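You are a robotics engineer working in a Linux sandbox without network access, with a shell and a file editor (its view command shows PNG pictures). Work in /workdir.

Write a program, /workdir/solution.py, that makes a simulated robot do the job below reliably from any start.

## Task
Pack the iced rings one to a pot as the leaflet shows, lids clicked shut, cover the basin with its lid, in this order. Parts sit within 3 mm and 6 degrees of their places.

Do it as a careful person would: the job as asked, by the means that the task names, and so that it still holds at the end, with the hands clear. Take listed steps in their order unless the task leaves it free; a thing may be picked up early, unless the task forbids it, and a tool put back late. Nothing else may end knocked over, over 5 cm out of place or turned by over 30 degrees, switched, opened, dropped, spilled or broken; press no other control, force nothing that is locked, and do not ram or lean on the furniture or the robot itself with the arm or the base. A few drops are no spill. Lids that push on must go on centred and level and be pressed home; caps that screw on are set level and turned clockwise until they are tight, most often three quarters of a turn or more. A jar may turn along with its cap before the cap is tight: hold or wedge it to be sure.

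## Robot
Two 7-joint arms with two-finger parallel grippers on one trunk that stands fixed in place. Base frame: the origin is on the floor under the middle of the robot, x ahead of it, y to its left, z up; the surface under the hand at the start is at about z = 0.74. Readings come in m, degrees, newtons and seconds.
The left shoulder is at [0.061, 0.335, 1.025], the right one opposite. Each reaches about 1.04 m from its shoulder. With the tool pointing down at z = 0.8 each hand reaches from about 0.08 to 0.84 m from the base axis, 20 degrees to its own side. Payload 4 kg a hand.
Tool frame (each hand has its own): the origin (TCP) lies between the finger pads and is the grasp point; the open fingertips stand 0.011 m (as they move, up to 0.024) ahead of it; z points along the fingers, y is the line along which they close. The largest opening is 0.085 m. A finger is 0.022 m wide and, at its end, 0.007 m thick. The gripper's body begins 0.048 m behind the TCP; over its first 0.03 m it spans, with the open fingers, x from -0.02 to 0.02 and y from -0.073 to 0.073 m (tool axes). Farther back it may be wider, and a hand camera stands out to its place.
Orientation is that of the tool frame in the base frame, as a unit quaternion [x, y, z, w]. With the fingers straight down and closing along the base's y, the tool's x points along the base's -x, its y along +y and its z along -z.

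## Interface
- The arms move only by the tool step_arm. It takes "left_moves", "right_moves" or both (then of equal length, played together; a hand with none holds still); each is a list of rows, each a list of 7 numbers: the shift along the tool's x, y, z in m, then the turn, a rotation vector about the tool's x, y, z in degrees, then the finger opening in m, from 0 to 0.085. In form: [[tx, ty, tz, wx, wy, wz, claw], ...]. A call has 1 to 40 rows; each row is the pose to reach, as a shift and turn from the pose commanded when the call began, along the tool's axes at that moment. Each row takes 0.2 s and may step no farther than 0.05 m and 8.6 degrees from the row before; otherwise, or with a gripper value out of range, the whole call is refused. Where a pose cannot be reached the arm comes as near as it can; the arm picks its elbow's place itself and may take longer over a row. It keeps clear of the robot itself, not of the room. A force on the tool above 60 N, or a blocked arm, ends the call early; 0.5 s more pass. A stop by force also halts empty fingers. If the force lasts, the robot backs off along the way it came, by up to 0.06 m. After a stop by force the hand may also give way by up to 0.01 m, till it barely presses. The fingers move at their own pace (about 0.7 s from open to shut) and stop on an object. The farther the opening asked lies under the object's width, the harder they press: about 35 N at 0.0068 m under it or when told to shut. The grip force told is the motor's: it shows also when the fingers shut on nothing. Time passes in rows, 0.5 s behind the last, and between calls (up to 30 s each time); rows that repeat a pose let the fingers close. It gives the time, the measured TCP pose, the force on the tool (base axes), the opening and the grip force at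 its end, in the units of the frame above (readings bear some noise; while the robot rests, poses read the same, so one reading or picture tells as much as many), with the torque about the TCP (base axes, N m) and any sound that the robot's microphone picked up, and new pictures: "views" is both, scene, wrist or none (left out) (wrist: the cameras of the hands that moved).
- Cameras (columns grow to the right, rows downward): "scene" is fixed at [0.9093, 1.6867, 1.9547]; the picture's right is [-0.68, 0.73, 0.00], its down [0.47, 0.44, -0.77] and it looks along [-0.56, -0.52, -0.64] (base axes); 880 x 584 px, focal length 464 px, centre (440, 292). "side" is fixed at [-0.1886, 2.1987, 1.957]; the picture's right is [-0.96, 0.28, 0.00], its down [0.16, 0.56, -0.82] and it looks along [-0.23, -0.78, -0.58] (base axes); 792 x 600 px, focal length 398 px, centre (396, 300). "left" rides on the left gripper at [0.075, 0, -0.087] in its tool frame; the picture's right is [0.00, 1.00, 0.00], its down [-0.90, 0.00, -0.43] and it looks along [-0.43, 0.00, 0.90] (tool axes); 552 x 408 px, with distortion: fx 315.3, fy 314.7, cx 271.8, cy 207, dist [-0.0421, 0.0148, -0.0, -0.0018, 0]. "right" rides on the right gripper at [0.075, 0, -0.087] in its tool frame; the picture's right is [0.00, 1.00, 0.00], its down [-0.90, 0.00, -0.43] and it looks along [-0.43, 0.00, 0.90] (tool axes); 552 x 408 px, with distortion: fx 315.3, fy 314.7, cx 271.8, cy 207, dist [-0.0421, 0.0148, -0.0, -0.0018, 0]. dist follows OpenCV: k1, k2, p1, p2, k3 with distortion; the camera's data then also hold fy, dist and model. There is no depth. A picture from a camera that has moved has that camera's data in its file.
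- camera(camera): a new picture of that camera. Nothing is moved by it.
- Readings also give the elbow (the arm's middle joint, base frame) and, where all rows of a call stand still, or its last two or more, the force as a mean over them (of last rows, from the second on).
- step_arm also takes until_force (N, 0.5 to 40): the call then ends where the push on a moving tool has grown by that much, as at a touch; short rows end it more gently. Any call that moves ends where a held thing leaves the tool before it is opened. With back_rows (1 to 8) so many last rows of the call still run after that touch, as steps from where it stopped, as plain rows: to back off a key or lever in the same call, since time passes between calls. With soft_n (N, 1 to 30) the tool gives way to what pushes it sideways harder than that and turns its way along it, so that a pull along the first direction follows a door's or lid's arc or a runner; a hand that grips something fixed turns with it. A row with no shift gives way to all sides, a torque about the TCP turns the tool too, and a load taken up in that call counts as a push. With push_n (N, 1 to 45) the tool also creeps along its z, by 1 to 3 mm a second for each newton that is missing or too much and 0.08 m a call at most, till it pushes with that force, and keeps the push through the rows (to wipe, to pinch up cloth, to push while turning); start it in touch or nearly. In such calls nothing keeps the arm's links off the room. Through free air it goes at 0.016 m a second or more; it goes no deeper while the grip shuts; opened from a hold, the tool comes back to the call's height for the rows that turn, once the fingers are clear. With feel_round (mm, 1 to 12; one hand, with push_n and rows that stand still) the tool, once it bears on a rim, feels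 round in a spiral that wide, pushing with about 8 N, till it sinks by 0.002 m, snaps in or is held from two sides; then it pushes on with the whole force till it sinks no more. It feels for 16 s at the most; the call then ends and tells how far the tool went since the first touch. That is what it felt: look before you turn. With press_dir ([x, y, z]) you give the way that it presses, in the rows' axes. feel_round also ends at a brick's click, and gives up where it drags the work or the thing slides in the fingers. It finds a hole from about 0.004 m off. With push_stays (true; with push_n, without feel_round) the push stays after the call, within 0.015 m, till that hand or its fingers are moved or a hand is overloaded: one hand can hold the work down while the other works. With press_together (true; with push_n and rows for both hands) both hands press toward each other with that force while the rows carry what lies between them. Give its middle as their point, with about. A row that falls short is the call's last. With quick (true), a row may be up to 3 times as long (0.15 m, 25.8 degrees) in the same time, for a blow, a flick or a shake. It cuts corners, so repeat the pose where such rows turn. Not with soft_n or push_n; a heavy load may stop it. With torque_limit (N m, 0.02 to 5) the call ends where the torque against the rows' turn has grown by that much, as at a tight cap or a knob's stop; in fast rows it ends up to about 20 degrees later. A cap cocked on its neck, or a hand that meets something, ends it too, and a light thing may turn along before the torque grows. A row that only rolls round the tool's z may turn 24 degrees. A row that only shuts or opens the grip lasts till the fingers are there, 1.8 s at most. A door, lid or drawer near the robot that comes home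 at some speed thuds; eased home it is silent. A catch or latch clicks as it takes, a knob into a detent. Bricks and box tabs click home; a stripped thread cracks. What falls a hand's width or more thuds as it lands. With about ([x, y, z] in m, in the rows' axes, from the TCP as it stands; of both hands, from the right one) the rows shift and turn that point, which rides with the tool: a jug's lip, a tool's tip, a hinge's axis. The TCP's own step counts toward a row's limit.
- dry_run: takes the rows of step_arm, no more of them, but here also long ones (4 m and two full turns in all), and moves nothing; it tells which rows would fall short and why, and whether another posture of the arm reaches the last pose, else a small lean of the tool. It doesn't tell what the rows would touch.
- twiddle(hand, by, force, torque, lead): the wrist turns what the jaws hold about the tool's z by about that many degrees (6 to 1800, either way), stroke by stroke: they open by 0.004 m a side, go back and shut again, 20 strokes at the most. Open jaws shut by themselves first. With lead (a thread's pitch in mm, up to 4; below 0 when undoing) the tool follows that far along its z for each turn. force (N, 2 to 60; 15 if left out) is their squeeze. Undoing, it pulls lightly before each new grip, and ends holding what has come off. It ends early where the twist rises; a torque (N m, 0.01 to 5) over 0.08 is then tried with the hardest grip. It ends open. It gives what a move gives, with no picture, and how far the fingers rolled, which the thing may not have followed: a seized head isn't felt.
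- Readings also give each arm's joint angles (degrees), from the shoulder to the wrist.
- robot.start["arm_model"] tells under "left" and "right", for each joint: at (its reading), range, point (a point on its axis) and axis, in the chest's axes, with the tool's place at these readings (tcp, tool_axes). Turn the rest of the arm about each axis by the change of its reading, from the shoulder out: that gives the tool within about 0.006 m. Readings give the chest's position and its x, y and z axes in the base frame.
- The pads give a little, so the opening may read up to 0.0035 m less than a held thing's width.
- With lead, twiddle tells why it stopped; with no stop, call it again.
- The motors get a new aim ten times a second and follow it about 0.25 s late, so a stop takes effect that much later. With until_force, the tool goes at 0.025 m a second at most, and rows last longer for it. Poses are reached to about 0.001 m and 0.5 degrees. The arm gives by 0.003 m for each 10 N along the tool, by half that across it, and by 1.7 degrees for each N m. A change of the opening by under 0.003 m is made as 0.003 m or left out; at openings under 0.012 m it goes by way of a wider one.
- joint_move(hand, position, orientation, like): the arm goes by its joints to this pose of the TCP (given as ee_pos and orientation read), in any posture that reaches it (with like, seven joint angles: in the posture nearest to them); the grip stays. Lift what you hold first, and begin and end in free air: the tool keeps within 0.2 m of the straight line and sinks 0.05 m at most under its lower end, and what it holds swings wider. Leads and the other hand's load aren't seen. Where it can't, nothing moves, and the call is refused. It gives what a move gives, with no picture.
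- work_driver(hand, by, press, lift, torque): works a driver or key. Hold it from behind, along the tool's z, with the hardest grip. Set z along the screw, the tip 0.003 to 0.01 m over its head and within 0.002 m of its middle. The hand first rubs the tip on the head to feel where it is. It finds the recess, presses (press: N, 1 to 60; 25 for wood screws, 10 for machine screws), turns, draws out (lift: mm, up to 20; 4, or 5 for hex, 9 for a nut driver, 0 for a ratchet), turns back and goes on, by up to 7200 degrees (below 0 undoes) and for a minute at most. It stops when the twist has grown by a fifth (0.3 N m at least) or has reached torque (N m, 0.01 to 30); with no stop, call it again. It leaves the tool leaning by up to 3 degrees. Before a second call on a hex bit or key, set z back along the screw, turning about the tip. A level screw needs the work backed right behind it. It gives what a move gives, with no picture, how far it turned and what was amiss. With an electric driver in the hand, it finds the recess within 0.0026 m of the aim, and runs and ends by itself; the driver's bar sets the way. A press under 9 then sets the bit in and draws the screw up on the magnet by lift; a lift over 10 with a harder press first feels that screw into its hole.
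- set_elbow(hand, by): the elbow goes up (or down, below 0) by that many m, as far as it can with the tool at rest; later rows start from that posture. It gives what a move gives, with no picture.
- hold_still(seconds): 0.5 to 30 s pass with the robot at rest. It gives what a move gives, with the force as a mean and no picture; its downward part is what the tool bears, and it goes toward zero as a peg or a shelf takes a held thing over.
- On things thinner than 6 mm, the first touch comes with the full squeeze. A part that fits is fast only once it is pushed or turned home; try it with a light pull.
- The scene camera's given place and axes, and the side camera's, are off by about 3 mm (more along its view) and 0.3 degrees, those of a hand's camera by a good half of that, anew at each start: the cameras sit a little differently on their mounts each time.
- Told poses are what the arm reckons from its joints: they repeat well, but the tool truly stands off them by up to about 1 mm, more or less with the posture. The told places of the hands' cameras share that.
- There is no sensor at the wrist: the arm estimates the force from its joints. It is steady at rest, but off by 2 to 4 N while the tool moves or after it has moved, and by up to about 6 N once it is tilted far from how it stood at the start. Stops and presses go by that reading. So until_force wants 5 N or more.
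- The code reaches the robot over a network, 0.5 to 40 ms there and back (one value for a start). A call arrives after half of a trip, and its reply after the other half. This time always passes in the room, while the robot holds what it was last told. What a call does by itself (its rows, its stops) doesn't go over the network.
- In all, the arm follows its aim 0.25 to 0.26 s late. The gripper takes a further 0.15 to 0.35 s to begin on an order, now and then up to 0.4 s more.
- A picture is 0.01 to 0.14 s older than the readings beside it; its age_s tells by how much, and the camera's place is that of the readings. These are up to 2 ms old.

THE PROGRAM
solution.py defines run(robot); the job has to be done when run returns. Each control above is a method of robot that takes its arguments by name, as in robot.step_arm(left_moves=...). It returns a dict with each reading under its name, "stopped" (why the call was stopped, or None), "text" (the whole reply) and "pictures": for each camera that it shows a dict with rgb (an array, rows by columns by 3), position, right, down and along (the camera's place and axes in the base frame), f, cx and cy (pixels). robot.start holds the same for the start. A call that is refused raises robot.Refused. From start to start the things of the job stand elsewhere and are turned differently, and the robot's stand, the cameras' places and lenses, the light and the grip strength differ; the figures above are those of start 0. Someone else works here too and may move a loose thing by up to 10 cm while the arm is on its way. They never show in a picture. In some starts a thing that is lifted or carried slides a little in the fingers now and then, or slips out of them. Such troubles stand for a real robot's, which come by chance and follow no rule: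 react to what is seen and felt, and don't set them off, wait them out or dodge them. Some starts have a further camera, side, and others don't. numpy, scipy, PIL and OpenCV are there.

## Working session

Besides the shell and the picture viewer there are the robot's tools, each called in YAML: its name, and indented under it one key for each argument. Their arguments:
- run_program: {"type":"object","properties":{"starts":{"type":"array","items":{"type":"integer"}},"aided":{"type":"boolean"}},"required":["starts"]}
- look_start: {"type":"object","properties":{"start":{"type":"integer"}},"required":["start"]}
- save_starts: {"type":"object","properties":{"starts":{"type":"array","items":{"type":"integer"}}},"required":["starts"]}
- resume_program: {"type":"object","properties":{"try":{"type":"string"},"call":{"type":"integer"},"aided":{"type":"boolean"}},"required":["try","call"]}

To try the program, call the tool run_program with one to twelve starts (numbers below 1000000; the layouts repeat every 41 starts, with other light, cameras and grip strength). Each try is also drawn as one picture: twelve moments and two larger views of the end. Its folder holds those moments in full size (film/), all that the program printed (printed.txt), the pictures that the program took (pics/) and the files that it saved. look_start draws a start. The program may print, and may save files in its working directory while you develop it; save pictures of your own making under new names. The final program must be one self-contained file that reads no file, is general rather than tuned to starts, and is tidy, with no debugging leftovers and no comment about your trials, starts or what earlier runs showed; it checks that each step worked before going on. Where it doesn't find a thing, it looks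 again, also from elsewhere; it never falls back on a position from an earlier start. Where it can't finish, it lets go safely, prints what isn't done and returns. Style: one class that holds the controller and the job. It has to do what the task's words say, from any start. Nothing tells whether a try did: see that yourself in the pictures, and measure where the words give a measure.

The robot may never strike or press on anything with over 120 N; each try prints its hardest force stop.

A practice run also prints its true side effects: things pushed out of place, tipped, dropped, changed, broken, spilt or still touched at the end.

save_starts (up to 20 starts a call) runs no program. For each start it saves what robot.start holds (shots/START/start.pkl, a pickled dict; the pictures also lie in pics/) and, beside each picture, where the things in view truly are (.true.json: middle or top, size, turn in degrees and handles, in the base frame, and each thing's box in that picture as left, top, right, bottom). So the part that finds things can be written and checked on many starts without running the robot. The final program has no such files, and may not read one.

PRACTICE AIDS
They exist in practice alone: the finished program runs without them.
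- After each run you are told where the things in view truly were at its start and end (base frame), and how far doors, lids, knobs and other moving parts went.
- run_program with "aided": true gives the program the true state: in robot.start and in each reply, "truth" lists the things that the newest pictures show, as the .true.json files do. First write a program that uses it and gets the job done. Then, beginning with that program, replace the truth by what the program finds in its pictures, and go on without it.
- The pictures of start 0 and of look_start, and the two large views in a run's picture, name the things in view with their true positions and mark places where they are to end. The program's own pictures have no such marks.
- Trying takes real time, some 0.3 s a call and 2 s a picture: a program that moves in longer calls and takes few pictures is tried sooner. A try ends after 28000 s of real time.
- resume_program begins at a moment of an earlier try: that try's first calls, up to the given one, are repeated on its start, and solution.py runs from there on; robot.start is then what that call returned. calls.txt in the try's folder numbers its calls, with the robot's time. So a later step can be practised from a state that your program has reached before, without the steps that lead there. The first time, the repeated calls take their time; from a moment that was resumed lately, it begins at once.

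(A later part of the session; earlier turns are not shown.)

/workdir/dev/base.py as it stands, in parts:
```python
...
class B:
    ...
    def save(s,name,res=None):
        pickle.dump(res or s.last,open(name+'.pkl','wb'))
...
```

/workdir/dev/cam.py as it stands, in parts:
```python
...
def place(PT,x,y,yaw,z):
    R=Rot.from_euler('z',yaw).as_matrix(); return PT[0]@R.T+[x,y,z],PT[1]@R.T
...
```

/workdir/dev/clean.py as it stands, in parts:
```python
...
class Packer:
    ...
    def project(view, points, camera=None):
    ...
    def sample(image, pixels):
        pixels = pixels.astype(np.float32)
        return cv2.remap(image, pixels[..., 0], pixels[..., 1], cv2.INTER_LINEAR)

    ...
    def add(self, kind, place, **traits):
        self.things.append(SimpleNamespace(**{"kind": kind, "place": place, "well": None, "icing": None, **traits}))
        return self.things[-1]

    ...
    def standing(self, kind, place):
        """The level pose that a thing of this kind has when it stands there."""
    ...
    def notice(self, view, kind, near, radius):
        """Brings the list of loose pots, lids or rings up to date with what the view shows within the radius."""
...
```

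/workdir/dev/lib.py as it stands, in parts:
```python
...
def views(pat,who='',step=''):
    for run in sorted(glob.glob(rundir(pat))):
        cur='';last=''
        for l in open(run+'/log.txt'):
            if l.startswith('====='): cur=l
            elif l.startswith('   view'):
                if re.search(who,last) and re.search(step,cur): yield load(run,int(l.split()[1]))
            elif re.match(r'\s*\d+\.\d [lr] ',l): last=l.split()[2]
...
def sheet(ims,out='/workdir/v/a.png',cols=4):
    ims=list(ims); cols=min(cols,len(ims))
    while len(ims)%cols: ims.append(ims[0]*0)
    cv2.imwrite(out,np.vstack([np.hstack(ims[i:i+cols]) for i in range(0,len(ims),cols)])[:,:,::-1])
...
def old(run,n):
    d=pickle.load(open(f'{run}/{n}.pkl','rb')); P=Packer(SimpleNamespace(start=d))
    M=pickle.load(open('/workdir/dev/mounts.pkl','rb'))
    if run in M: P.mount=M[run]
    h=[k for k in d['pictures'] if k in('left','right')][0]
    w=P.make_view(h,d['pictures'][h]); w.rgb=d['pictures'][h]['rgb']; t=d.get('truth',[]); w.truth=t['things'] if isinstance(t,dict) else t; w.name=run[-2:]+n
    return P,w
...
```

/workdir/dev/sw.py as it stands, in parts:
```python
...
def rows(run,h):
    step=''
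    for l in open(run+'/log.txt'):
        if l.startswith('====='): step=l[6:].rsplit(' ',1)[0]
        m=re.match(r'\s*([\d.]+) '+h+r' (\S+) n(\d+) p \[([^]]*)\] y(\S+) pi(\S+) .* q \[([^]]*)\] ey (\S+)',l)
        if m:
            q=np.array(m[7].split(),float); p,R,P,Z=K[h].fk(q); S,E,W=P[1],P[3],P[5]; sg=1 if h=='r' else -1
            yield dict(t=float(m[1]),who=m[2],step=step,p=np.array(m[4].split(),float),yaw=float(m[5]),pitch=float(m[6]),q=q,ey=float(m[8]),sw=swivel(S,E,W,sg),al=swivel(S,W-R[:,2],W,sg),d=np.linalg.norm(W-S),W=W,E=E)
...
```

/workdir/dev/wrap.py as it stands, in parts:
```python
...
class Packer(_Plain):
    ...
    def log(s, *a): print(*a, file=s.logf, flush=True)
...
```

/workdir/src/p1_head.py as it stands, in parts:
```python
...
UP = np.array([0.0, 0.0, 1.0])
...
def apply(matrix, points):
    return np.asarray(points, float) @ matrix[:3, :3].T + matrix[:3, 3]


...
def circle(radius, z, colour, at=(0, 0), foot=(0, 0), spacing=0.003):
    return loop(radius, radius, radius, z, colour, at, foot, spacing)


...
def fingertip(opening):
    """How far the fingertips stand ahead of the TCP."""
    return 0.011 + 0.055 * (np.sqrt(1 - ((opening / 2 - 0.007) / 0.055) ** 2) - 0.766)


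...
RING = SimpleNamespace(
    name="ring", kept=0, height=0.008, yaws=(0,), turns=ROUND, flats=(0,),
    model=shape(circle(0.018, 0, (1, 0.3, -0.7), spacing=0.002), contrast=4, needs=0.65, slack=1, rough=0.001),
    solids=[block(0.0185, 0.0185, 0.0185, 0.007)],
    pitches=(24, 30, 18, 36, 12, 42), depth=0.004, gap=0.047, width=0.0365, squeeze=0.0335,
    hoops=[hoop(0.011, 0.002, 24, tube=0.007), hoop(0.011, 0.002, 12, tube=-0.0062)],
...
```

run_program:
  starts: [227,119,233,116,123,234,300,301,302,303,304,305]
  aided: true

```text
start 227: the program ran to its end; ended at 1195 s after 417 calls; force stops 0; side effects: none; picture: runs/046_start227/film.png
truly, at the start (base frame, m): filling board middle [0.715, 0.135, 0.748], turned -90.0 degrees; biscuit pot middle [0.468, -0.104, 0.756], turned -89.0 degrees; iced ring middle [0.656, 0.539, 0.75], turned 83.0 degrees; biscuit pot middle [0.47, -0.19, 0.756], turned -89.0 degrees; iced ring middle [0.752, 0.467, 0.75], turned 133.0 degrees; biscuit pot middle [0.472, -0.276, 0.756], turned -89.0 degrees; iced ring middle [0.707, 0.533, 0.75], turned -177.0 degrees; biscuit pot middle [0.547, -0.102, 0.756], turned -89.0 degrees; iced ring middle [0.597, 0.486, 0.75], turned -127.0 degrees; biscuit pot middle [0.549, -0.188, 0.756], turned -89.0 degrees; iced ring middle [0.759, 0.526, 0.75], turned -77.0 degrees; biscuit pot middle [0.551, -0.274, 0.756], turned -89.0 degrees; iced ring middle [0.649, 0.479, 0.75], turned -27.0 degrees; flavour sign middle [0.77, -0.183, 0.774], turned -89.0 degrees; pot lid middle [0.626, -0.1, 0.752], turned -89.0 degrees; pot lid middle [0.628, -0.186, 0.752], turned -89.0 degrees
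truly, at the end (base frame, m): filling board middle [0.715, 0.135, 0.748], turned -90.0 degrees; biscuit pot middle [0.745, 0.135, 0.759], turned -89.0 degrees; iced ring middle [0.665, 0.134, 0.758], turned 14.0 degrees; biscuit pot middle [0.664, 0.135, 0.759], turned -38.0 degrees; iced ring middle [0.745, 0.136, 0.758], turned 146.0 degrees; biscuit pot middle [0.664, 0.055, 0.759], turned -89.0 degrees; iced ring middle [0.665, 0.215, 0.758], turned 130.0 degrees; biscuit pot middle [0.665, 0.214, 0.759], turned -79.0 degrees; iced ring middle [0.745, 0.055, 0.758], turned -119.0 degrees; biscuit pot middle [0.745, 0.054, 0.759], turned -79.0 degrees; iced ring middle [0.744, 0.217, 0.758], turned -111.0 degrees; biscuit pot middle [0.745, 0.216, 0.759], turned -58.0 degrees; iced ring middle [0.664, 0.055, 0.758], turned -11.0 degrees; flavour sign middle [0.793, 0.135, 0.777], turned -90.0 degrees; pot lid middle [0.745, 0.054, 0.775], turned -89.0 degrees; pot lid middle [0.745, 0.136, 0.775], turned -69.0 degrees
The job is done.

start 119: the program ran to its end; ended at 1241 s after 417 calls; force stops 0; side effects: none; picture: runs/046_start119/film.png
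truly, at the start (base frame, m): filling board middle [0.623, -0.024, 0.748], turned -91.0 degrees; biscuit pot middle [0.377, -0.261, 0.756], turned -90.0 degrees; iced ring middle [0.565, 0.392, 0.75], turned 19.0 degrees; biscuit pot middle [0.377, -0.347, 0.756], turned -90.0 degrees; iced ring middle [0.542, 0.275, 0.75], turned 69.0 degrees; biscuit pot middle [0.378, -0.433, 0.756], turned -90.0 degrees; iced ring middle [0.582, 0.343, 0.75], turned 119.0 degrees; biscuit pot middle [0.456, -0.261, 0.756], turned -90.0 degrees; iced ring middle [0.492, 0.422, 0.75], turned 169.0 degrees; biscuit pot middle [0.456, -0.347, 0.756], turned -90.0 degrees; iced ring middle [0.599, 0.294, 0.75], turned -141.0 degrees; biscuit pot middle [0.457, -0.433, 0.756], turned -90.0 degrees; iced ring middle [0.509, 0.373, 0.75], turned -91.0 degrees; flavour sign middle [0.677, -0.346, 0.774], turned -90.0 degrees; pot lid middle [0.535, -0.261, 0.752], turned -90.0 degrees; pot lid middle [0.535, -0.347, 0.752], turned -90.0 degrees
truly, at the end (base frame, m): filling board middle [0.623, -0.024, 0.748], turned -91.0 degrees; biscuit pot middle [0.574, 0.058, 0.759], turned -132.0 degrees; iced ring middle [0.573, -0.023, 0.758], turned 13.0 degrees; biscuit pot middle [0.573, -0.023, 0.759], turned -70.0 degrees; iced ring middle [0.652, -0.025, 0.758], turned 133.0 degrees; biscuit pot middle [0.572, -0.103, 0.759], turned 29.0 degrees; iced ring middle [0.574, 0.057, 0.758], turned 102.0 degrees; biscuit pot middle [0.655, 0.056, 0.759], turned -71.0 degrees; iced ring middle [0.651, -0.105, 0.758], turned 90.0 degrees; biscuit pot middle [0.651, -0.104, 0.759], turned -71.0 degrees; iced ring middle [0.654, 0.056, 0.758], turned -126.0 degrees; biscuit pot middle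 [0.652, -0.025, 0.759], turned -91.0 degrees; iced ring middle [0.571, -0.103, 0.758], turned -146.0 degrees; flavour sign middle [0.701, -0.025, 0.777], turned -91.0 degrees; pot lid middle [0.651, -0.104, 0.774], turned -91.0 degrees; pot lid middle [0.652, -0.025, 0.774], turned -41.0 degrees
set pot 5: the pot is not where it was
The job is done.

start 233: the program ran to its end; ended at 1140 s after 396 calls; force stops 0; side effects: none; picture: runs/046_start233/film.png
truly, at the start (base frame, m): filling board middle [0.723, 0.074, 0.748], turned -94.0 degrees; biscuit pot middle [0.446, -0.148, 0.756], turned -13.0 degrees; iced ring middle [0.679, 0.48, 0.75], turned 26.0 degrees; biscuit pot middle [0.475, -0.245, 0.756], turned -88.0 degrees; iced ring middle [0.67, 0.36, 0.75], turned 76.0 degrees; biscuit pot middle [0.465, -0.354, 0.756], turned 45.0 degrees; iced ring middle [0.702, 0.433, 0.75], turned 126.0 degrees; biscuit pot middle [0.538, -0.166, 0.756], turned 62.0 degrees; iced ring middle [0.603, 0.501, 0.75], turned 176.0 degrees; biscuit pot middle [0.554, -0.242, 0.756], turned -88.0 degrees; iced ring middle [0.724, 0.387, 0.75], turned -134.0 degrees; biscuit pot middle [0.556, -0.328, 0.756], turned -88.0 degrees; iced ring middle [0.625, 0.454, 0.75], turned -84.0 degrees; flavour sign middle [0.774, -0.236, 0.774], turned -88.0 degrees; pot lid middle [0.63, -0.154, 0.752], turned -88.0 degrees; pot lid middle [0.632, -0.24, 0.752], turned -88.0 degrees
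truly, at the end (base frame, m): filling board middle [0.723, 0.074, 0.748], turned -94.0 degrees; biscuit pot middle [0.679, 0.156, 0.759], turned -7.0 degrees; iced ring middle [0.673, 0.077, 0.758], turned 15.0 degrees; biscuit pot middle [0.674, 0.076, 0.759], turned -32.0 degrees; iced ring middle [0.754, 0.072, 0.758], turned 134.0 degrees; biscuit pot middle [0.668, -0.003, 0.759], turned 73.0 degrees; iced ring middle [0.679, 0.157, 0.758], turned 122.0 degrees; biscuit pot middle [0.759, 0.152, 0.759], turned 77.0 degrees; iced ring middle [0.748, -0.008, 0.758], turned 91.0 degrees; biscuit pot middle [0.754, 0.072, 0.759], turned -72.0 degrees; iced ring middle [0.759, 0.153, 0.758], turned -119.0 degrees; biscuit pot middle [0.748, -0.008, 0.759], turned -61.0 degrees; iced ring middle [0.668, -0.002, 0.758], turned -145.0 degrees; flavour sign middle [0.801, 0.069, 0.777], turned -93.0 degrees; pot lid middle [0.748, -0.008, 0.775], turned -92.0 degrees; pot lid middle [0.759, 0.152, 0.775], turned -62.0 degrees
The job is done.

start 116: the program ran to its end; ended at 1125 s after 391 calls; force stops 0; side effects: none; picture: runs/046_start116/film.png
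truly, at the start (base frame, m): filling board middle [0.729, 0.087, 0.748], turned -90.0 degrees; biscuit pot middle [0.479, -0.136, 0.756], turned -94.0 degrees; iced ring middle [0.619, 0.421, 0.75], turned 172.0 degrees; biscuit pot middle [0.474, -0.222, 0.756], turned -94.0 degrees; iced ring middle [0.693, 0.516, 0.75], turned -138.0 degrees; biscuit pot middle [0.468, -0.308, 0.756], turned -94.0 degrees; iced ring middle [0.626, 0.473, 0.75], turned -88.0 degrees; biscuit pot middle [0.558, -0.141, 0.756], turned -94.0 degrees; iced ring middle [0.67, 0.361, 0.75], turned -38.0 degrees; biscuit pot middle [0.553, -0.227, 0.756], turned -94.0 degrees; iced ring middle [0.634, 0.524, 0.75], turned 12.0 degrees; biscuit pot middle [0.547, -0.313, 0.756], turned -94.0 degrees; iced ring middle [0.678, 0.413, 0.75], turned 62.0 degrees; flavour sign middle [0.773, -0.242, 0.774], turned -94.0 degrees; pot lid middle [0.637, -0.147, 0.752], turned -94.0 degrees; pot lid middle [0.631, -0.232, 0.752], turned -94.0 degrees
truly, at the end (base frame, m): filling board middle [0.729, 0.087, 0.748], turned -90.0 degrees; biscuit pot middle [0.679, 0.166, 0.759], turned -84.0 degrees; iced ring middle [0.679, 0.087, 0.758], turned 162.0 degrees; biscuit pot middle [0.679, 0.087, 0.759], turned -69.0 degrees; iced ring middle [0.759, 0.088, 0.758], turned 145.0 degrees; biscuit pot middle [0.679, 0.006, 0.759], turned -23.0 degrees; iced ring middle [0.68, 0.167, 0.758], turned -94.0 degrees; biscuit pot middle [0.759, 0.168, 0.759], turned -73.0 degrees; iced ring middle [0.76, 0.006, 0.758], turned 3.0 degrees; biscuit pot middle [0.76, 0.088, 0.759], turned -73.0 degrees; iced ring middle [0.758, 0.168, 0.758], turned -98.0 degrees; biscuit pot middle [0.76, 0.006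, 0.759], turned -64.0 degrees; iced ring middle [0.679, 0.006, 0.758], turned 46.0 degrees; flavour sign middle [0.807, 0.088, 0.777], turned -90.0 degrees; pot lid middle [0.76, 0.006, 0.775], turned -94.0 degrees; pot lid middle [0.759, 0.168, 0.775], turned -63.0 degrees
set pot 5: the pot is not where it was
The job is done.

start 123: the program ran to its end; ended at 1144 s after 399 calls; force stops 0; side effects: none; picture: runs/046_start123/film.png
truly, at the start (base frame, m): filling board middle [0.67, 0.081, 0.748], turned -92.0 degrees; biscuit pot middle [0.424, -0.135, 0.756], turned -88.0 degrees; iced ring middle [0.552, 0.472, 0.75], turned 143.0 degrees; biscuit pot middle [0.427, -0.221, 0.756], turned -88.0 degrees; iced ring middle [0.663, 0.519, 0.75], turned -167.0 degrees; biscuit pot middle [0.43, -0.307, 0.756], turned -88.0 degrees; iced ring middle [0.584, 0.514, 0.75], turned -117.0 degrees; biscuit pot middle [0.503, -0.132, 0.756], turned -88.0 degrees; iced ring middle [0.569, 0.395, 0.75], turned -67.0 degrees; biscuit pot middle [0.506, -0.218, 0.756], turned -88.0 degrees; iced ring middle [0.615, 0.555, 0.75], turned -17.0 degrees; biscuit pot middle [0.509, -0.304, 0.756], turned -88.0 degrees; iced ring middle [0.6, 0.436, 0.75], turned 33.0 degrees; flavour sign middle [0.727, -0.211, 0.774], turned -88.0 degrees; pot lid middle [0.582, -0.13, 0.752], turned -88.0 degrees; pot lid middle [0.585, -0.216, 0.752], turned -88.0 degrees
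truly, at the end (base frame, m): filling board middle [0.67, 0.081, 0.748], turned -92.0 degrees; biscuit pot middle [0.623, 0.162, 0.759], turned -102.0 degrees; iced ring middle [0.62, 0.084, 0.758], turned 132.0 degrees; biscuit pot middle [0.62, 0.084, 0.759], turned -41.0 degrees; iced ring middle [0.7, 0.081, 0.758], turned 142.0 degrees; biscuit pot middle [0.617, 0.003, 0.759], turned -61.0 degrees; iced ring middle [0.622, 0.162, 0.758], turned -99.0 degrees; biscuit pot middle [0.703, 0.159, 0.759], turned -69.0 degrees; iced ring middle [0.698, 0.0, 0.758], turned -132.0 degrees; biscuit pot middle [0.701, 0.08, 0.759], turned -63.0 degrees; iced ring middle [0.703, 0.161, 0.758], turned -111.0 degrees; biscuit pot middle [0.697, 0.0, 0.759], turned -80.0 degrees; iced ring middle [0.617, 0.003, 0.758], turned 3.0 degrees; flavour sign middle [0.748, 0.078, 0.777], turned -92.0 degrees; pot lid middle [0.697, 0.0, 0.775], turned -91.0 degrees; pot lid middle [0.701, 0.08, 0.774], turned -61.0 degrees
The job is done.

start 234: the program ran to its end; ended at 1214 s after 418 calls; force stops 0; side effects: none; picture: runs/046_start234/film.png
truly, at the start (base frame, m): filling board middle [0.719, -0.011, 0.748], turned -89.0 degrees; biscuit pot middle [0.48, -0.228, 0.756], turned -96.0 degrees; iced ring middle [0.548, 0.357, 0.75], turned 79.0 degrees; biscuit pot middle [0.448, -0.302, 0.756], turned 106.0 degrees; iced ring middle [0.639, 0.278, 0.75], turned 129.0 degrees; biscuit pot middle [0.451, -0.424, 0.756], turned -145.0 degrees; iced ring middle [0.599, 0.347, 0.75], turned 179.0 degrees; biscuit pot middle [0.559, -0.237, 0.756], turned -96.0 degrees; iced ring middle [0.486, 0.307, 0.75], turned -131.0 degrees; biscuit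 pot middle [0.55, -0.322, 0.756], turned -96.0 degrees; iced ring middle [0.65, 0.337, 0.75], turned -81.0 degrees; biscuit pot middle [0.541, -0.408, 0.756], turned -96.0 degrees; iced ring middle [0.537, 0.298, 0.75], turned -31.0 degrees; flavour sign middle [0.769, -0.346, 0.774], turned -96.0 degrees; pot lid middle [0.637, -0.245, 0.752], turned -96.0 degrees; pot lid middle [0.628, -0.331, 0.752], turned -96.0 degrees
truly, at the end (base frame, m): filling board middle [0.719, -0.011, 0.748], turned -89.0 degrees; biscuit pot middle [0.667, 0.068, 0.759], turned -54.0 degrees; iced ring middle [0.668, -0.012, 0.758], turned 13.0 degrees; biscuit pot middle [0.67, -0.092, 0.759], turned 148.0 degrees; iced ring middle [0.748, -0.01, 0.758], turned 138.0 degrees; biscuit pot middle [0.669, -0.012, 0.759], turned -144.0 degrees; iced ring middle [0.666, 0.068, 0.758], turned 106.0 degrees; biscuit pot middle [0.747, 0.07, 0.759], turned -75.0 degrees; iced ring middle [0.75, -0.09, 0.758], turned -132.0 degrees; biscuit pot middle [0.75, -0.091, 0.759], turned -75.0 degrees; iced ring middle [0.746, 0.07, 0.758], turned -110.0 degrees; biscuit pot middle [0.748, -0.01, 0.759], turned -4.0 degrees; iced ring middle [0.669, -0.092, 0.758], turned -10.0 degrees; flavour sign middle [0.797, -0.009, 0.777], turned -89.0 degrees; pot lid middle [0.75, -0.091, 0.774], turned -95.0 degrees; pot lid middle [0.748, -0.01, 0.774], turned -75.0 degrees
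set pot 2: the load has left the fingers
set pot 4: the load has left the fingers
The job is done.

start 300: the program ran to its end; ended at 1145 s after 397 calls; force stops 0; side effects: none; picture: runs/046_start300/film.png
truly, at the start (base frame, m): filling board middle [0.665, -0.015, 0.748], turned -90.0 degrees; biscuit pot middle [0.435, -0.247, 0.756], turned -90.0 degrees; iced ring middle [0.581, 0.353, 0.75], turned 8.0 degrees; biscuit pot middle [0.412, -0.336, 0.756], turned 10.0 degrees; iced ring middle [0.535, 0.242, 0.75], turned 58.0 degrees; biscuit pot middle [0.414, -0.436, 0.756], turned 82.0 degrees; iced ring middle [0.588, 0.302, 0.75], turned 108.0 degrees; biscuit pot middle [0.514, -0.247, 0.756], turned -90.0 degrees; iced ring middle [0.514, 0.397, 0.75], turned 158.0 degrees; biscuit pot middle [0.514, -0.333, 0.756], turned -90.0 degrees; iced ring middle [0.595, 0.25, 0.75], turned -152.0 degrees; biscuit pot middle [0.515, -0.419, 0.756], turned -90.0 degrees; iced ring middle [0.521, 0.345, 0.75], turned -102.0 degrees; flavour sign middle [0.735, -0.332, 0.774], turned -90.0 degrees; pot lid middle [0.593, -0.247, 0.752], turned -90.0 degrees; pot lid middle [0.593, -0.333, 0.752], turned -90.0 degrees
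truly, at the end (base frame, m): filling board middle [0.665, -0.015, 0.748], turned -90.0 degrees; biscuit pot middle [0.615, 0.066, 0.759], turned -39.0 degrees; iced ring middle [0.614, -0.014, 0.758], turned 11.0 degrees; biscuit pot middle [0.615, -0.094, 0.759], turned 92.0 degrees; iced ring middle [0.695, -0.015, 0.758], turned 39.0 degrees; biscuit pot middle [0.615, -0.014, 0.759], turned 156.0 degrees; iced ring middle [0.615, 0.066, 0.758], turned 104.0 degrees; biscuit pot middle [0.696, -0.014, 0.759], turned -70.0 degrees; iced ring middle [0.695, -0.096, 0.758], turned 98.0 degrees; biscuit pot middle [0.696, -0.095, 0.759], turned -89.0 degrees; iced ring middle [0.696, 0.067, 0.758], turned -126.0 degrees; biscuit pot middle [0.695, 0.066, 0.759], turned -48.0 degrees; iced ring middle [0.614, -0.095, 0.758], turned -149.0 degrees; flavour sign middle [0.743, -0.015, 0.777], turned -90.0 degrees; pot lid middle [0.696, -0.095, 0.775], turned -100.0 degrees; pot lid middle [0.696, -0.014, 0.775], turned -59.0 degrees
set pot 5: the pot is not where it was
The job is done.

start 301: the program ran to its end; ended at 1258 s after 432 calls; force stops 0; side effects: none; picture: runs/046_start301/film.png
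truly, at the start (base frame, m): filling board middle [0.628, 0.135, 0.748], turned -89.0 degrees; biscuit pot middle [0.369, -0.143, 0.756], turned -16.0 degrees; iced ring middle [0.409, 0.483, 0.75], turned 94.0 degrees; biscuit pot middle [0.353, -0.226, 0.756], turned 167.0 degrees; iced ring middle [0.517, 0.432, 0.75], turned 144.0 degrees; biscuit pot middle [0.361, -0.328, 0.756], turned -96.0 degrees; iced ring middle [0.46, 0.488, 0.75], turned -166.0 degrees; biscuit pot middle [0.457, -0.165, 0.756], turned -96.0 degrees; iced ring middle [0.361, 0.42, 0.75], turned -116.0 degrees; biscuit pot middle [0.448, -0.251, 0.756], turned -96.0 degrees; iced ring middle [0.512, 0.492, 0.75], turned -66.0 degrees; biscuit pot middle [0.44, -0.336, 0.756], turned -96.0 degrees; iced ring middle [0.413, 0.424, 0.75], turned -16.0 degrees; flavour sign middle [0.668, -0.273, 0.774], turned -96.0 degrees; pot lid middle [0.536, -0.173, 0.752], turned -96.0 degrees; pot lid middle [0.527, -0.258, 0.752], turned -96.0 degrees
truly, at the end (base frame, m): filling board middle [0.629, 0.135, 0.748], turned -89.0 degrees; biscuit pot middle [0.577, 0.213, 0.759], turned 5.0 degrees; iced ring middle [0.578, 0.133, 0.758], turned 16.0 degrees; biscuit pot middle [0.579, 0.134, 0.759], turned -121.0 degrees; iced ring middle [0.657, 0.136, 0.758], turned 146.0 degrees; biscuit pot middle [0.58, 0.054, 0.759], turned 14.0 degrees; iced ring middle [0.577, 0.214, 0.758], turned 133.0 degrees; biscuit pot middle [0.656, 0.215, 0.759], turned -75.0 degrees; iced ring middle [0.661, 0.056, 0.758], turned 113.0 degrees; biscuit pot middle [0.658, 0.135, 0.759], turned -63.0 degrees; iced ring middle [0.656, 0.218, 0.758], turned -106.0 degrees; biscuit pot middle [0.66, 0.055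, 0.759], turned -14.0 degrees; iced ring middle [0.578, 0.053, 0.758], turned 6.0 degrees; flavour sign middle [0.707, 0.137, 0.777], turned -89.0 degrees; pot lid middle [0.656, 0.215, 0.775], turned -74.0 degrees; pot lid middle [0.577, 0.212, 0.775], turned -34.0 degrees
set pot 5: the pot is not where it was
The job is done.

start 302: the program ran to its end; ended at 1203 s after 419 calls; force stops 0; side effects: none; picture: runs/046_start302/film.png
truly, at the start (base frame, m): filling board middle [0.776, 0.107, 0.748], turned -89.0 degrees; biscuit pot middle [0.513, -0.187, 0.756], turned -27.0 degrees; iced ring middle [0.628, 0.451, 0.75], turned 149.0 degrees; biscuit pot middle [0.52, -0.265, 0.756], turned -79.0 degrees; iced ring middle [0.732, 0.51, 0.75], turned -161.0 degrees; biscuit pot middle [0.54, -0.36, 0.756], turned -84.0 degrees; iced ring middle [0.654, 0.496, 0.75], turned -111.0 degrees; biscuit pot middle [0.601, -0.181, 0.756], turned -84.0 degrees; iced ring middle [0.653, 0.376, 0.75], turned -61.0 degrees; biscuit pot middle [0.61, -0.267, 0.756], turned -84.0 degrees; iced ring middle [0.681, 0.541, 0.75], turned -11.0 degrees; biscuit pot middle [0.615, -0.338, 0.756], turned 19.0 degrees; iced ring middle [0.679, 0.42, 0.75], turned 39.0 degrees; flavour sign middle [0.829, -0.244, 0.774], turned -84.0 degrees; pot lid middle [0.679, -0.173, 0.752], turned -84.0 degrees; pot lid middle [0.688, -0.259, 0.752], turned -84.0 degrees
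truly, at the end (base frame, m): filling board middle [0.775, 0.107, 0.748], turned -89.0 degrees; biscuit pot middle [0.807, 0.028, 0.759], turned -26.0 degrees; iced ring middle [0.725, 0.106, 0.758], turned 160.0 degrees; biscuit pot middle [0.805, 0.108, 0.759], turned -58.0 degrees; iced ring middle [0.804, 0.109, 0.758], turned 147.0 degrees; biscuit pot middle [0.724, 0.187, 0.759], turned -43.0 degrees; iced ring middle [0.723, 0.187, 0.758], turned -87.0 degrees; biscuit pot middle [0.803, 0.188, 0.759], turned -73.0 degrees; iced ring middle [0.807, 0.028, 0.758], turned -3.0 degrees; biscuit pot middle [0.726, 0.027, 0.759], turned -64.0 degrees; iced ring middle [0.804, 0.188, 0.758], turned -113.0 degrees; biscuit pot middle [0.725, 0.106, 0.759], turned 71.0 degrees; iced ring middle [0.726, 0.025, 0.758], turned -1.0 degrees; flavour sign middle [0.854, 0.109, 0.777], turned -89.0 degrees; pot lid middle [0.723, 0.187, 0.775], turned -83.0 degrees; pot lid middle [0.803, 0.188, 0.774], turned -64.0 degrees
shut pot 5: the lid is not where it was
The job is done.

start 303: the program ran to its end; ended at 1081 s after 373 calls; force stops 0; side effects: none; picture: runs/046_start303/film.png
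truly, at the start (base frame, m): filling board middle [0.72, 0.096, 0.748], turned -93.0 degrees; biscuit pot middle [0.453, -0.142, 0.756], turned 55.0 degrees; iced ring middle [0.541, 0.432, 0.75], turned 128.0 degrees; biscuit pot middle [0.475, -0.225, 0.756], turned -91.0 degrees; iced ring middle [0.66, 0.449, 0.75], turned 178.0 degrees; biscuit pot middle [0.473, -0.311, 0.756], turned -91.0 degrees; iced ring middle [0.582, 0.464, 0.75], turned -132.0 degrees; biscuit pot middle [0.556, -0.14, 0.756], turned -91.0 degrees; iced ring middle [0.537, 0.352, 0.75], turned -82.0 degrees; biscuit pot middle [0.554, -0.226, 0.756], turned -91.0 degrees; iced ring middle [0.623, 0.496, 0.75], turned -32.0 degrees; biscuit pot middle [0.552, -0.312, 0.756], turned -91.0 degrees; iced ring middle [0.578, 0.385, 0.75], turned 18.0 degrees; flavour sign middle [0.775, -0.231, 0.774], turned -91.0 degrees; pot lid middle [0.635, -0.142, 0.752], turned -91.0 degrees; pot lid middle [0.633, -0.228, 0.752], turned -91.0 degrees
truly, at the end (base frame, m): filling board middle [0.72, 0.096, 0.748], turned -93.0 degrees; biscuit pot middle [0.674, 0.179, 0.759], turned 92.0 degrees; iced ring middle [0.67, 0.098, 0.758], turned 155.0 degrees; biscuit pot middle [0.67, 0.099, 0.759], turned -65.0 degrees; iced ring middle [0.75, 0.095, 0.758], turned 141.0 degrees; biscuit pot middle [0.666, 0.019, 0.759], turned -104.0 degrees; iced ring middle [0.674, 0.179, 0.758], turned -93.0 degrees; biscuit pot middle [0.755, 0.175, 0.759], turned -74.0 degrees; iced ring middle [0.746, 0.015, 0.758], turned -116.0 degrees; biscuit pot middle [0.75, 0.094, 0.759], turned -66.0 degrees; iced ring middle [0.754, 0.175, 0.758], turned -119.0 degrees; biscuit pot middle [0.746, 0.015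, 0.759], turned -64.0 degrees; iced ring middle [0.665, 0.018, 0.758], turned 5.0 degrees; flavour sign middle [0.798, 0.092, 0.777], turned -93.0 degrees; pot lid middle [0.746, 0.014, 0.775], turned -95.0 degrees; pot lid middle [0.755, 0.175, 0.775], turned -64.0 degrees
The job is done.

start 304: the program ran to its end; ended at 934 s after 322 calls; force stops 0; side effects: none; picture: runs/046_start304/film.png
truly, at the start (base frame, m): filling board middle [0.672, 0.032, 0.748], turned -92.0 degrees; biscuit pot middle [0.418, -0.192, 0.756], turned -90.0 degrees; iced ring middle [0.635, 0.409, 0.75], turned 5.0 degrees; biscuit pot middle [0.395, -0.304, 0.756], turned -19.0 degrees; iced ring middle [0.585, 0.3, 0.75], turned 55.0 degrees; biscuit pot middle [0.419, -0.389, 0.756], turned 49.0 degrees; iced ring middle [0.64, 0.357, 0.75], turned 105.0 degrees; biscuit pot middle [0.497, -0.192, 0.756], turned -90.0 degrees; iced ring middle [0.57, 0.455, 0.75], turned 155.0 degrees; biscuit pot middle [0.498, -0.278, 0.756], turned -90.0 degrees; iced ring middle [0.645, 0.305, 0.75], turned -155.0 degrees; biscuit pot middle [0.498, -0.364, 0.756], turned -90.0 degrees; iced ring middle [0.575, 0.403, 0.75], turned -105.0 degrees; flavour sign middle [0.719, -0.277, 0.774], turned -90.0 degrees; pot lid middle [0.576, -0.192, 0.752], turned -90.0 degrees; pot lid middle [0.577, -0.278, 0.752], turned -90.0 degrees
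truly, at the end (base frame, m): filling board middle [0.672, 0.032, 0.748], turned -92.0 degrees; biscuit pot middle [0.624, 0.113, 0.759], turned -118.0 degrees; iced ring middle [0.635, 0.409, 0.75], turned 5.0 degrees; biscuit pot middle [0.619, -0.046, 0.759], turned -61.0 degrees; iced ring middle [0.585, 0.3, 0.75], turned 55.0 degrees; biscuit pot middle [0.622, 0.034, 0.759], turned 97.0 degrees; iced ring middle [0.64, 0.357, 0.75], turned 105.0 degrees; biscuit pot middle [0.705, 0.111, 0.759], turned -72.0 degrees; iced ring middle [0.57, 0.455, 0.75], turned 155.0 degrees; biscuit pot middle [0.702, 0.03, 0.759], turned -48.0 degrees; iced ring middle [0.645, 0.305, 0.75], turned -155.0 degrees; biscuit pot middle [0.7, -0.049, 0.759], turned -82.0 degrees; iced ring middle [0.575, 0.403, 0.75], turned -105.0 degrees; flavour sign middle [0.719, -0.277, 0.774], turned -90.0 degrees; pot lid middle [0.576, -0.192, 0.752], turned -90.0 degrees; pot lid middle [0.577, -0.278, 0.752], turned -90.0 degrees
set pot 2: the pot is not where it was
fill pot 4: no white ring is to be seen
fill pot 4: no white ring is to be seen
fill pot 4: no white ring is to be seen
fill pot 4: no white ring is to be seen
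fill pot 4: no white ring is to be seen
fill pot 4: no white ring is to be seen
fill pot 4: no white ring is to be seen
fill pot 4: no white ring is to be seen
fill pot 4: no white ring is to be seen
Not done: fill pot 4, fill pot 5, fill pot 6, fill pot 1, fill pot 2, fill pot 3, shut pot 1, shut pot 2, shut pot 3, shut pot 4, shut pot 5, shut pot 6, set the sign up, cover the basin.

start 305: the program ran to its end; ended at 1174 s after 404 calls; force stops 0; side effects: none; picture: runs/046_start305/film.png
truly, at the start (base frame, m): filling board middle [0.765, 0.035, 0.748], turned -90.0 degrees; biscuit pot middle [0.518, -0.195, 0.756], turned -89.0 degrees; iced ring middle [0.663, 0.333, 0.75], turned -106.0 degrees; biscuit pot middle [0.518, -0.281, 0.756], turned -89.0 degrees; iced ring middle [0.58, 0.419, 0.75], turned -56.0 degrees; biscuit pot middle [0.495, -0.37, 0.756], turned 29.0 degrees; iced ring middle [0.613, 0.347, 0.75], turned -6.0 degrees; biscuit pot middle [0.597, -0.194, 0.756], turned -89.0 degrees; iced ring middle [0.73, 0.376, 0.75], turned 44.0 degrees; biscuit pot middle [0.597, -0.28, 0.756], turned -89.0 degrees; iced ring middle [0.563, 0.361, 0.75], turned 94.0 degrees; biscuit pot middle [0.597, -0.355, 0.756], turned 95.0 degrees; iced ring middle [0.68, 0.39, 0.75], turned 144.0 degrees; flavour sign middle [0.818, -0.278, 0.774], turned -89.0 degrees; pot lid middle [0.676, -0.193, 0.752], turned -89.0 degrees; pot lid middle [0.676, -0.279, 0.752], turned -89.0 degrees
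truly, at the end (base frame, m): filling board middle [0.765, 0.035, 0.748], turned -90.0 degrees; biscuit pot middle [0.795, 0.035, 0.759], turned -78.0 degrees; iced ring middle [0.714, 0.035, 0.758], turned -66.0 degrees; biscuit pot middle [0.796, -0.044, 0.759], turned -80.0 degrees; iced ring middle [0.793, 0.035, 0.758], turned -87.0 degrees; biscuit pot middle [0.714, -0.045, 0.759], turned 53.0 degrees; iced ring middle [0.714, 0.115, 0.758], turned 24.0 degrees; biscuit pot middle [0.715, 0.035, 0.759], turned -69.0 degrees; iced ring middle [0.795, -0.045, 0.758], turned 11.0 degrees; biscuit pot middle [0.715, 0.114, 0.759], turned -72.0 degrees; iced ring middle [0.794, 0.116, 0.758], turned 118.0 degrees; biscuit pot middle [0.794, 0.116, 0.759], turned 125.0 degrees; iced ring middle [0.714, -0.045, 0.758], turned 75.0 degrees; flavour sign middle [0.843, 0.036, 0.777], turned -90.0 degrees; pot lid middle [0.796, -0.045, 0.775], turned -90.0 degrees; pot lid middle [0.794, 0.035, 0.775], turned -70.0 degrees
set pot 6: the load has left the fingers
cover the basin: the load has left the fingers
The job is done.
```

```bash
cd /workdir; cat > dev/t_304.py <<'E'
import sys; sys.path.insert(0,'/workdir/dev')
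from lib import *
ims=[]
def feats(P,view,place):
    points = np.vstack([circle(radius, 0.004, UP, spacing=0.002) for radius in np.arange(0.007, 0.0165, 0.001)])
    pixels = P.sample(view.image, P.project(view, apply(place, points[:, 0]))[None])[0]
    peak = pixels.max(1); k=peak <= max(245, np.percentile(peak, 15))
    red, green, blue = np.log(pixels[k] + 1).T
    return np.median(red + blue - 2 * green).round(3),np.median(red - blue).round(3),np.median(pixels[k],0).round(),round(k.mean(),2)
for i,(P,w) in enumerate(views('046_start304',step='fill pot 4')):
    if i>=6: break
    home=P.basin.place; f=P.notice(w,RING,P.standing(RING,home),.17)
    im=w.rgb.copy(); print(w.name,w.who)
    for t in f:
        p=P.project(w,t.place[:3,3][None])[0]; cv2.putText(im,str(t.icing),tuple(p.astype(int)),0,.45,(255,0,0),1)
        if i<2: print('  ',t.place[:2,3].round(3),t.icing,feats(P,w,t.place))
    ims.append(im)
sheet(ims,cols=3)
E
python3 dev/t_304.py
```

```text
304/v049 fill pot 4 set_ring>bring>carry>fetch>gather>overlook>travel
   [0.581 0.351] plain (np.float32(-0.512), np.float32(0.797), array([117., 101.,  53.], dtype=float32), np.float64(1.0))
   [0.636 0.409] pink (np.float32(0.152), np.float32(-0.148), array([164., 162., 190.], dtype=float32), np.float64(1.0))
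   [0.576 0.403] green (np.float32(-0.412), np.float32(-0.292), array([135., 195., 181.], dtype=float32), np.float64(1.0))
   [0.631 0.46 ] plain (np.float32(-0.477), np.float32(0.759), array([112.,  97.,  53.], dtype=float32), np.float64(1.0))
   [0.586 0.299] green (np.float32(-0.416), np.float32(-0.324), array([123., 179., 170.], dtype=float32), np.float64(1.0))
   [0.645 0.305] pink (np.float32(0.159), np.float32(-0.161), array([163., 162., 191.], dtype=float32), np.float64(1.0))
   [0.571 0.455] green (np.float32(-0.106), np.float32(-0.352), array([141., 178., 201.], dtype=float32), np.float64(1.0))
   [0.641 0.357] green (np.float32(-0.109), np.float32(-0.341), array([154., 193., 217.], dtype=float32), np.float64(1.0))
304/v050 fill pot 4 set_ring>bring>carry>fetch>gather>overlook>travel
   [0.581 0.351] plain (np.float32(-0.494), np.float32(0.762), array([125., 110.,  59.], dtype=float32), np.float64(1.0))
   [0.637 0.409] pink (np.float32(0.149), np.float32(-0.148), array([176., 173., 203.], dtype=float32), np.float64(1.0))
   [0.576 0.403] green (np.float32(-0.41), np.float32(-0.294), array([143., 208., 193.], dtype=float32), np.float64(1.0))
   [0.632 0.461] plain (np.float32(-0.481), np.float32(0.764), array([120., 104.,  57.], dtype=float32), np.float64(1.0))
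   [0.587 0.299] green (np.float32(-0.408), np.float32(-0.309), array([143., 206., 195.], dtype=float32), np.float64(1.0))
   [0.647 0.305] pink (np.float32(0.155), np.float32(-0.16), array([175., 173., 204.], dtype=float32), np.float64(1.0))
   [0.572 0.456] green (np.float32(-0.106), np.float32(-0.352), array([150., 189., 214.], dtype=float32), np.float64(1.0))
   [0.642 0.357] green (np.float32(-0.108), np.float32(-0.342), array([164., 205., 230.], dtype=float32), np.float64(0.95))
304/v051 fill pot 4 set_ring>bring>carry>fetch>gather>overlook>travel
304/v052 fill pot 4 set_ring>bring>carry>fetch>gather>overlook>travel
304/v053 fill pot 4 set_ring>bring>carry>fetch>gather>overlook>travel
304/v054 fill pot 4 set_ring>bring>inspect>look>travel
```

View /workdir/v/a.png

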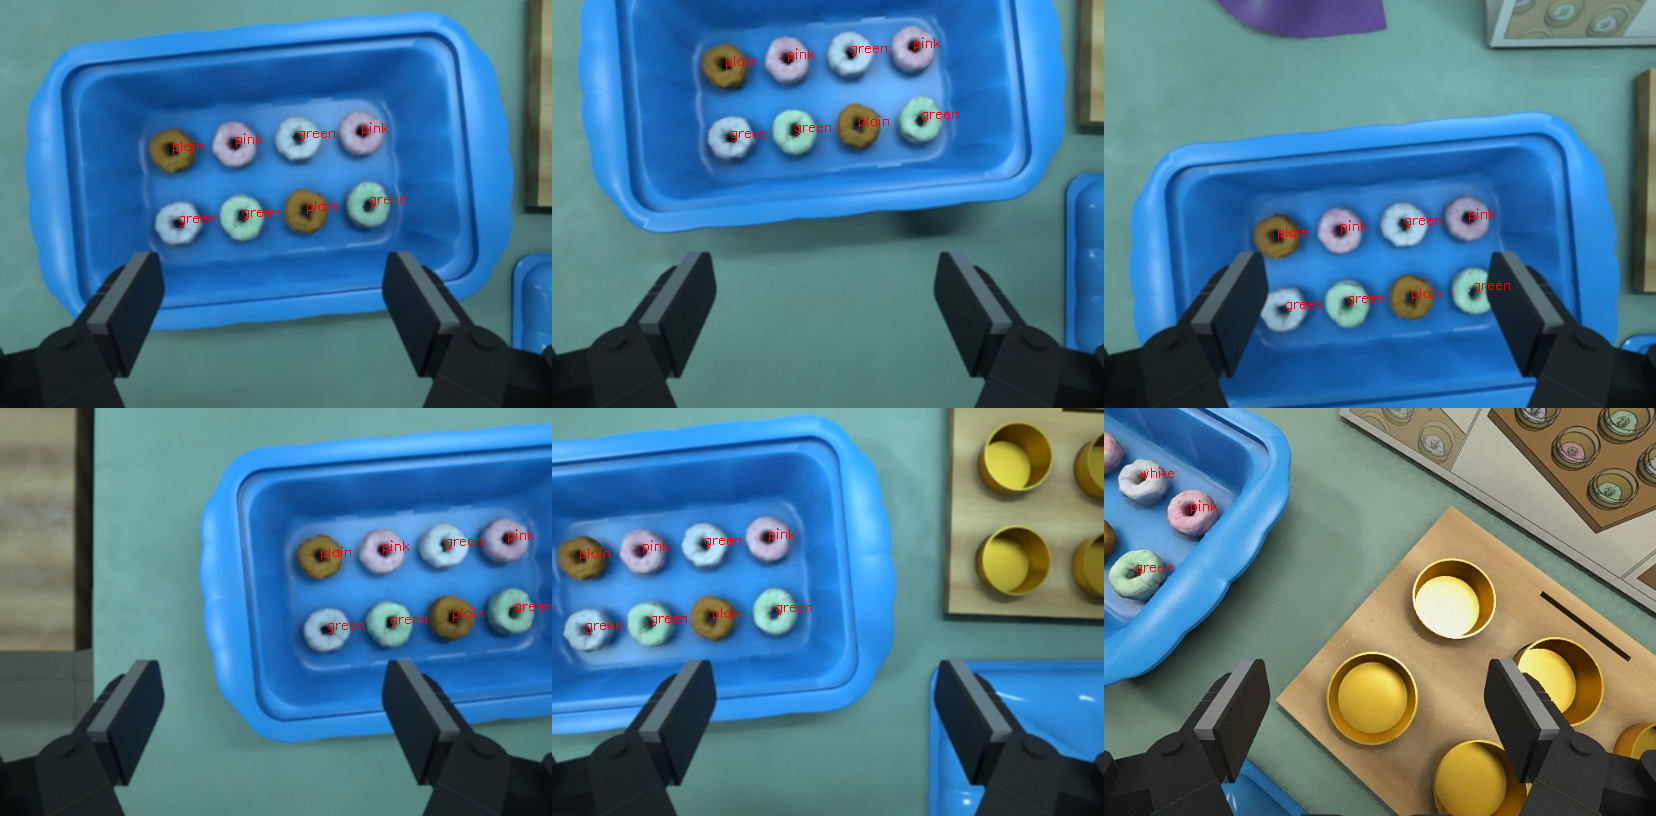

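```bash
cd /workdir; cat > dev/t_col.py <<'E'
import sys; sys.path.insert(0,'/workdir/dev')
from lib import *
def ringpix(P,view,place):
    points = np.vstack([circle(radius, 0.004, UP, spacing=0.002) for radius in np.arange(0.007, 0.0165, 0.001)])
    pixels = P.sample(view.image, P.project(view, apply(place, points[:, 0]))[None])[0]
    peak = pixels.max(1); return pixels[peak <= max(245, np.percentile(peak, 15))]
def idx(px):
    r,g,b=np.log(px+1).T; return np.median(r+b-2*g),np.median(r-b),np.median(px[:,1])
seen=set(); rows=[]
for r in sorted(glob.glob('/workdir/runs/0[1-4]*'),reverse=True):
    st=r.split('start')[1]
    if st in seen or not os.path.exists(r+'/log.txt'): continue
    try:
        got=next(iter(views(r,who='gather',step='fill pot 4')),None)
        cal=[x for x in itertools.islice(views(r,step='left camera'),4)]
    except Exception as e: continue
    if not got or len(cal)<4: continue
    P,w=got
    if w.hand!='left': continue
    f=P.notice(w,RING,P.standing(RING,P.basin.place),.17)
    if len(f)!=8: continue
    seen.add(st)
    F=np.array([idx(ringpix(P,w,t.place)) for t in f]); o=np.argsort(-F[:,1]); brown=F[o[:2]].mean(0); iced=F[o[2:]]; iced=iced[np.argsort(iced[:,0])]
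    op=P.state['left_width']
    g=np.array([[x,s*(op/2),z-fingertip(op)] for x in np.linspace(-.008,.008,9) for s in(-1,1) for z in np.linspace(.004,.03,14)])
    pad=P.sample(w.image,P.project(w,apply(w.tool,g))[None])[0]
    g=np.array([[.011,s*(op/2+y),z-fingertip(op)] for y in np.linspace(.002,.005,4) for s in(-1,1) for z in np.linspace(.003,.03,28)])
    edge=P.sample(w.image,P.project(w,apply(w.tool,g))[None])[0]
    Pc,wc=cal[0]; pts=np.array([(x,y,0) for x in (-.085,-.01,.065) for y in np.linspace(-.11,.11,60)])
    wood=Pc.sample(wc.image,Pc.project(wc,apply(Pc.board.place,pts))[None])[0]
    pts=np.array([(x,y,-.0534) for x in np.linspace(-.09,.09,40) for y in (-.002,0,.002)])
    bas=P.sample(w.image,P.project(w,apply(P.basin.place,pts))[None])[0]
    rows.append([int(st),*iced[:2].mean(0),*iced[2:4].mean(0),*iced[4:].mean(0),*brown,*idx(pad),*idx(edge),*idx(wood),*idx(bas)])
R=np.array(rows); np.save('dev/col.npy',R); print(len(R))
names='green white pink brown pad edge wood basin'.split()
for k,nm in enumerate(names):
    X=R[:,1+3*k:4+3*k]; print(nm,'min',X.min(0).round(2),'max',X.max(0).round(2),'sd',X.std(0).round(3))
for k in range(4,8):
    print('ref',names[k])
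    for j in range(4):
        D=R[:,1+3*j:3+3*j]-R[:,1+3*k:3+3*k]; print('   ',names[j],D.min(0).round(2),D.max(0).round(2),D.std(0).round(3))
E
python3 dev/t_col.py
```

```text
82
green min [ -0.41  -0.31 157.29] max [ -0.21   0.15 234.62] sd [ 0.033  0.063 19.269]
white min [ -0.11  -0.35 156.42] max [  0.08   0.1  228.98] sd [ 0.027  0.061 19.258]
pink min [  0.16  -0.15 133.79] max [  0.34   0.29 200.35] sd [ 0.028  0.06  15.822]
brown min [-0.49  0.78 81.91] max [ -0.32   1.29 150.49] sd [ 0.033  0.073 14.011]
pad min [-0.25 -0.89 26.18] max [ 0.08 -0.24 53.4 ] sd [0.045 0.094 5.855]
edge min [-0.17 -0.29 87.35] max [  0.05   0.16 153.2 ] sd [ 0.032  0.064 14.395]
wood min [ -0.27   0.25 129.44] max [ -0.07   0.68 230.88] sd [ 0.031  0.067 21.155]
basin min [ -0.53  -1.42 109.34] max [ -0.27  -0.86 189.3 ] sd [ 0.053  0.094 17.759]
ref pad
    green [-0.34  0.32] [-0.17  0.58] [0.03  0.045]
    white [-0.03  0.27] [0.14 0.55] [0.027 0.045]
    pink [0.21 0.4 ] [0.4  0.74] [0.03  0.051]
    brown [-0.46  1.39] [-0.25  1.67] [0.034 0.053]
ref edge
    green [-0.27 -0.05] [-0.2  -0.01] [0.014 0.01 ]
    white [ 0.03 -0.11] [ 0.07 -0.05] [0.009 0.01 ]
    pink [0.26 0.03] [0.34 0.14] [0.017 0.02 ]
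    brown [-0.39  1.01] [-0.33  1.15] [0.015 0.028]
ref wood
    green [-0.15 -0.59] [-0.  -0.4] [0.025 0.034]
    white [ 0.15 -0.63] [ 0.24 -0.45] [0.014 0.034]
    pink [ 0.4  -0.45] [ 0.46 -0.29] [0.012 0.028]
    brown [-0.28  0.52] [-0.17  0.68] [0.017 0.03 ]
ref basin
    green [0.03 0.88] [0.23 1.27] [0.044 0.071]
    white [0.3  0.83] [0.52 1.23] [0.043 0.071]
    pink [0.53 1.01] [0.78 1.42] [0.048 0.08 ]
    brown [-0.14  1.96] [0.08 2.44] [0.042 0.09 ]
```

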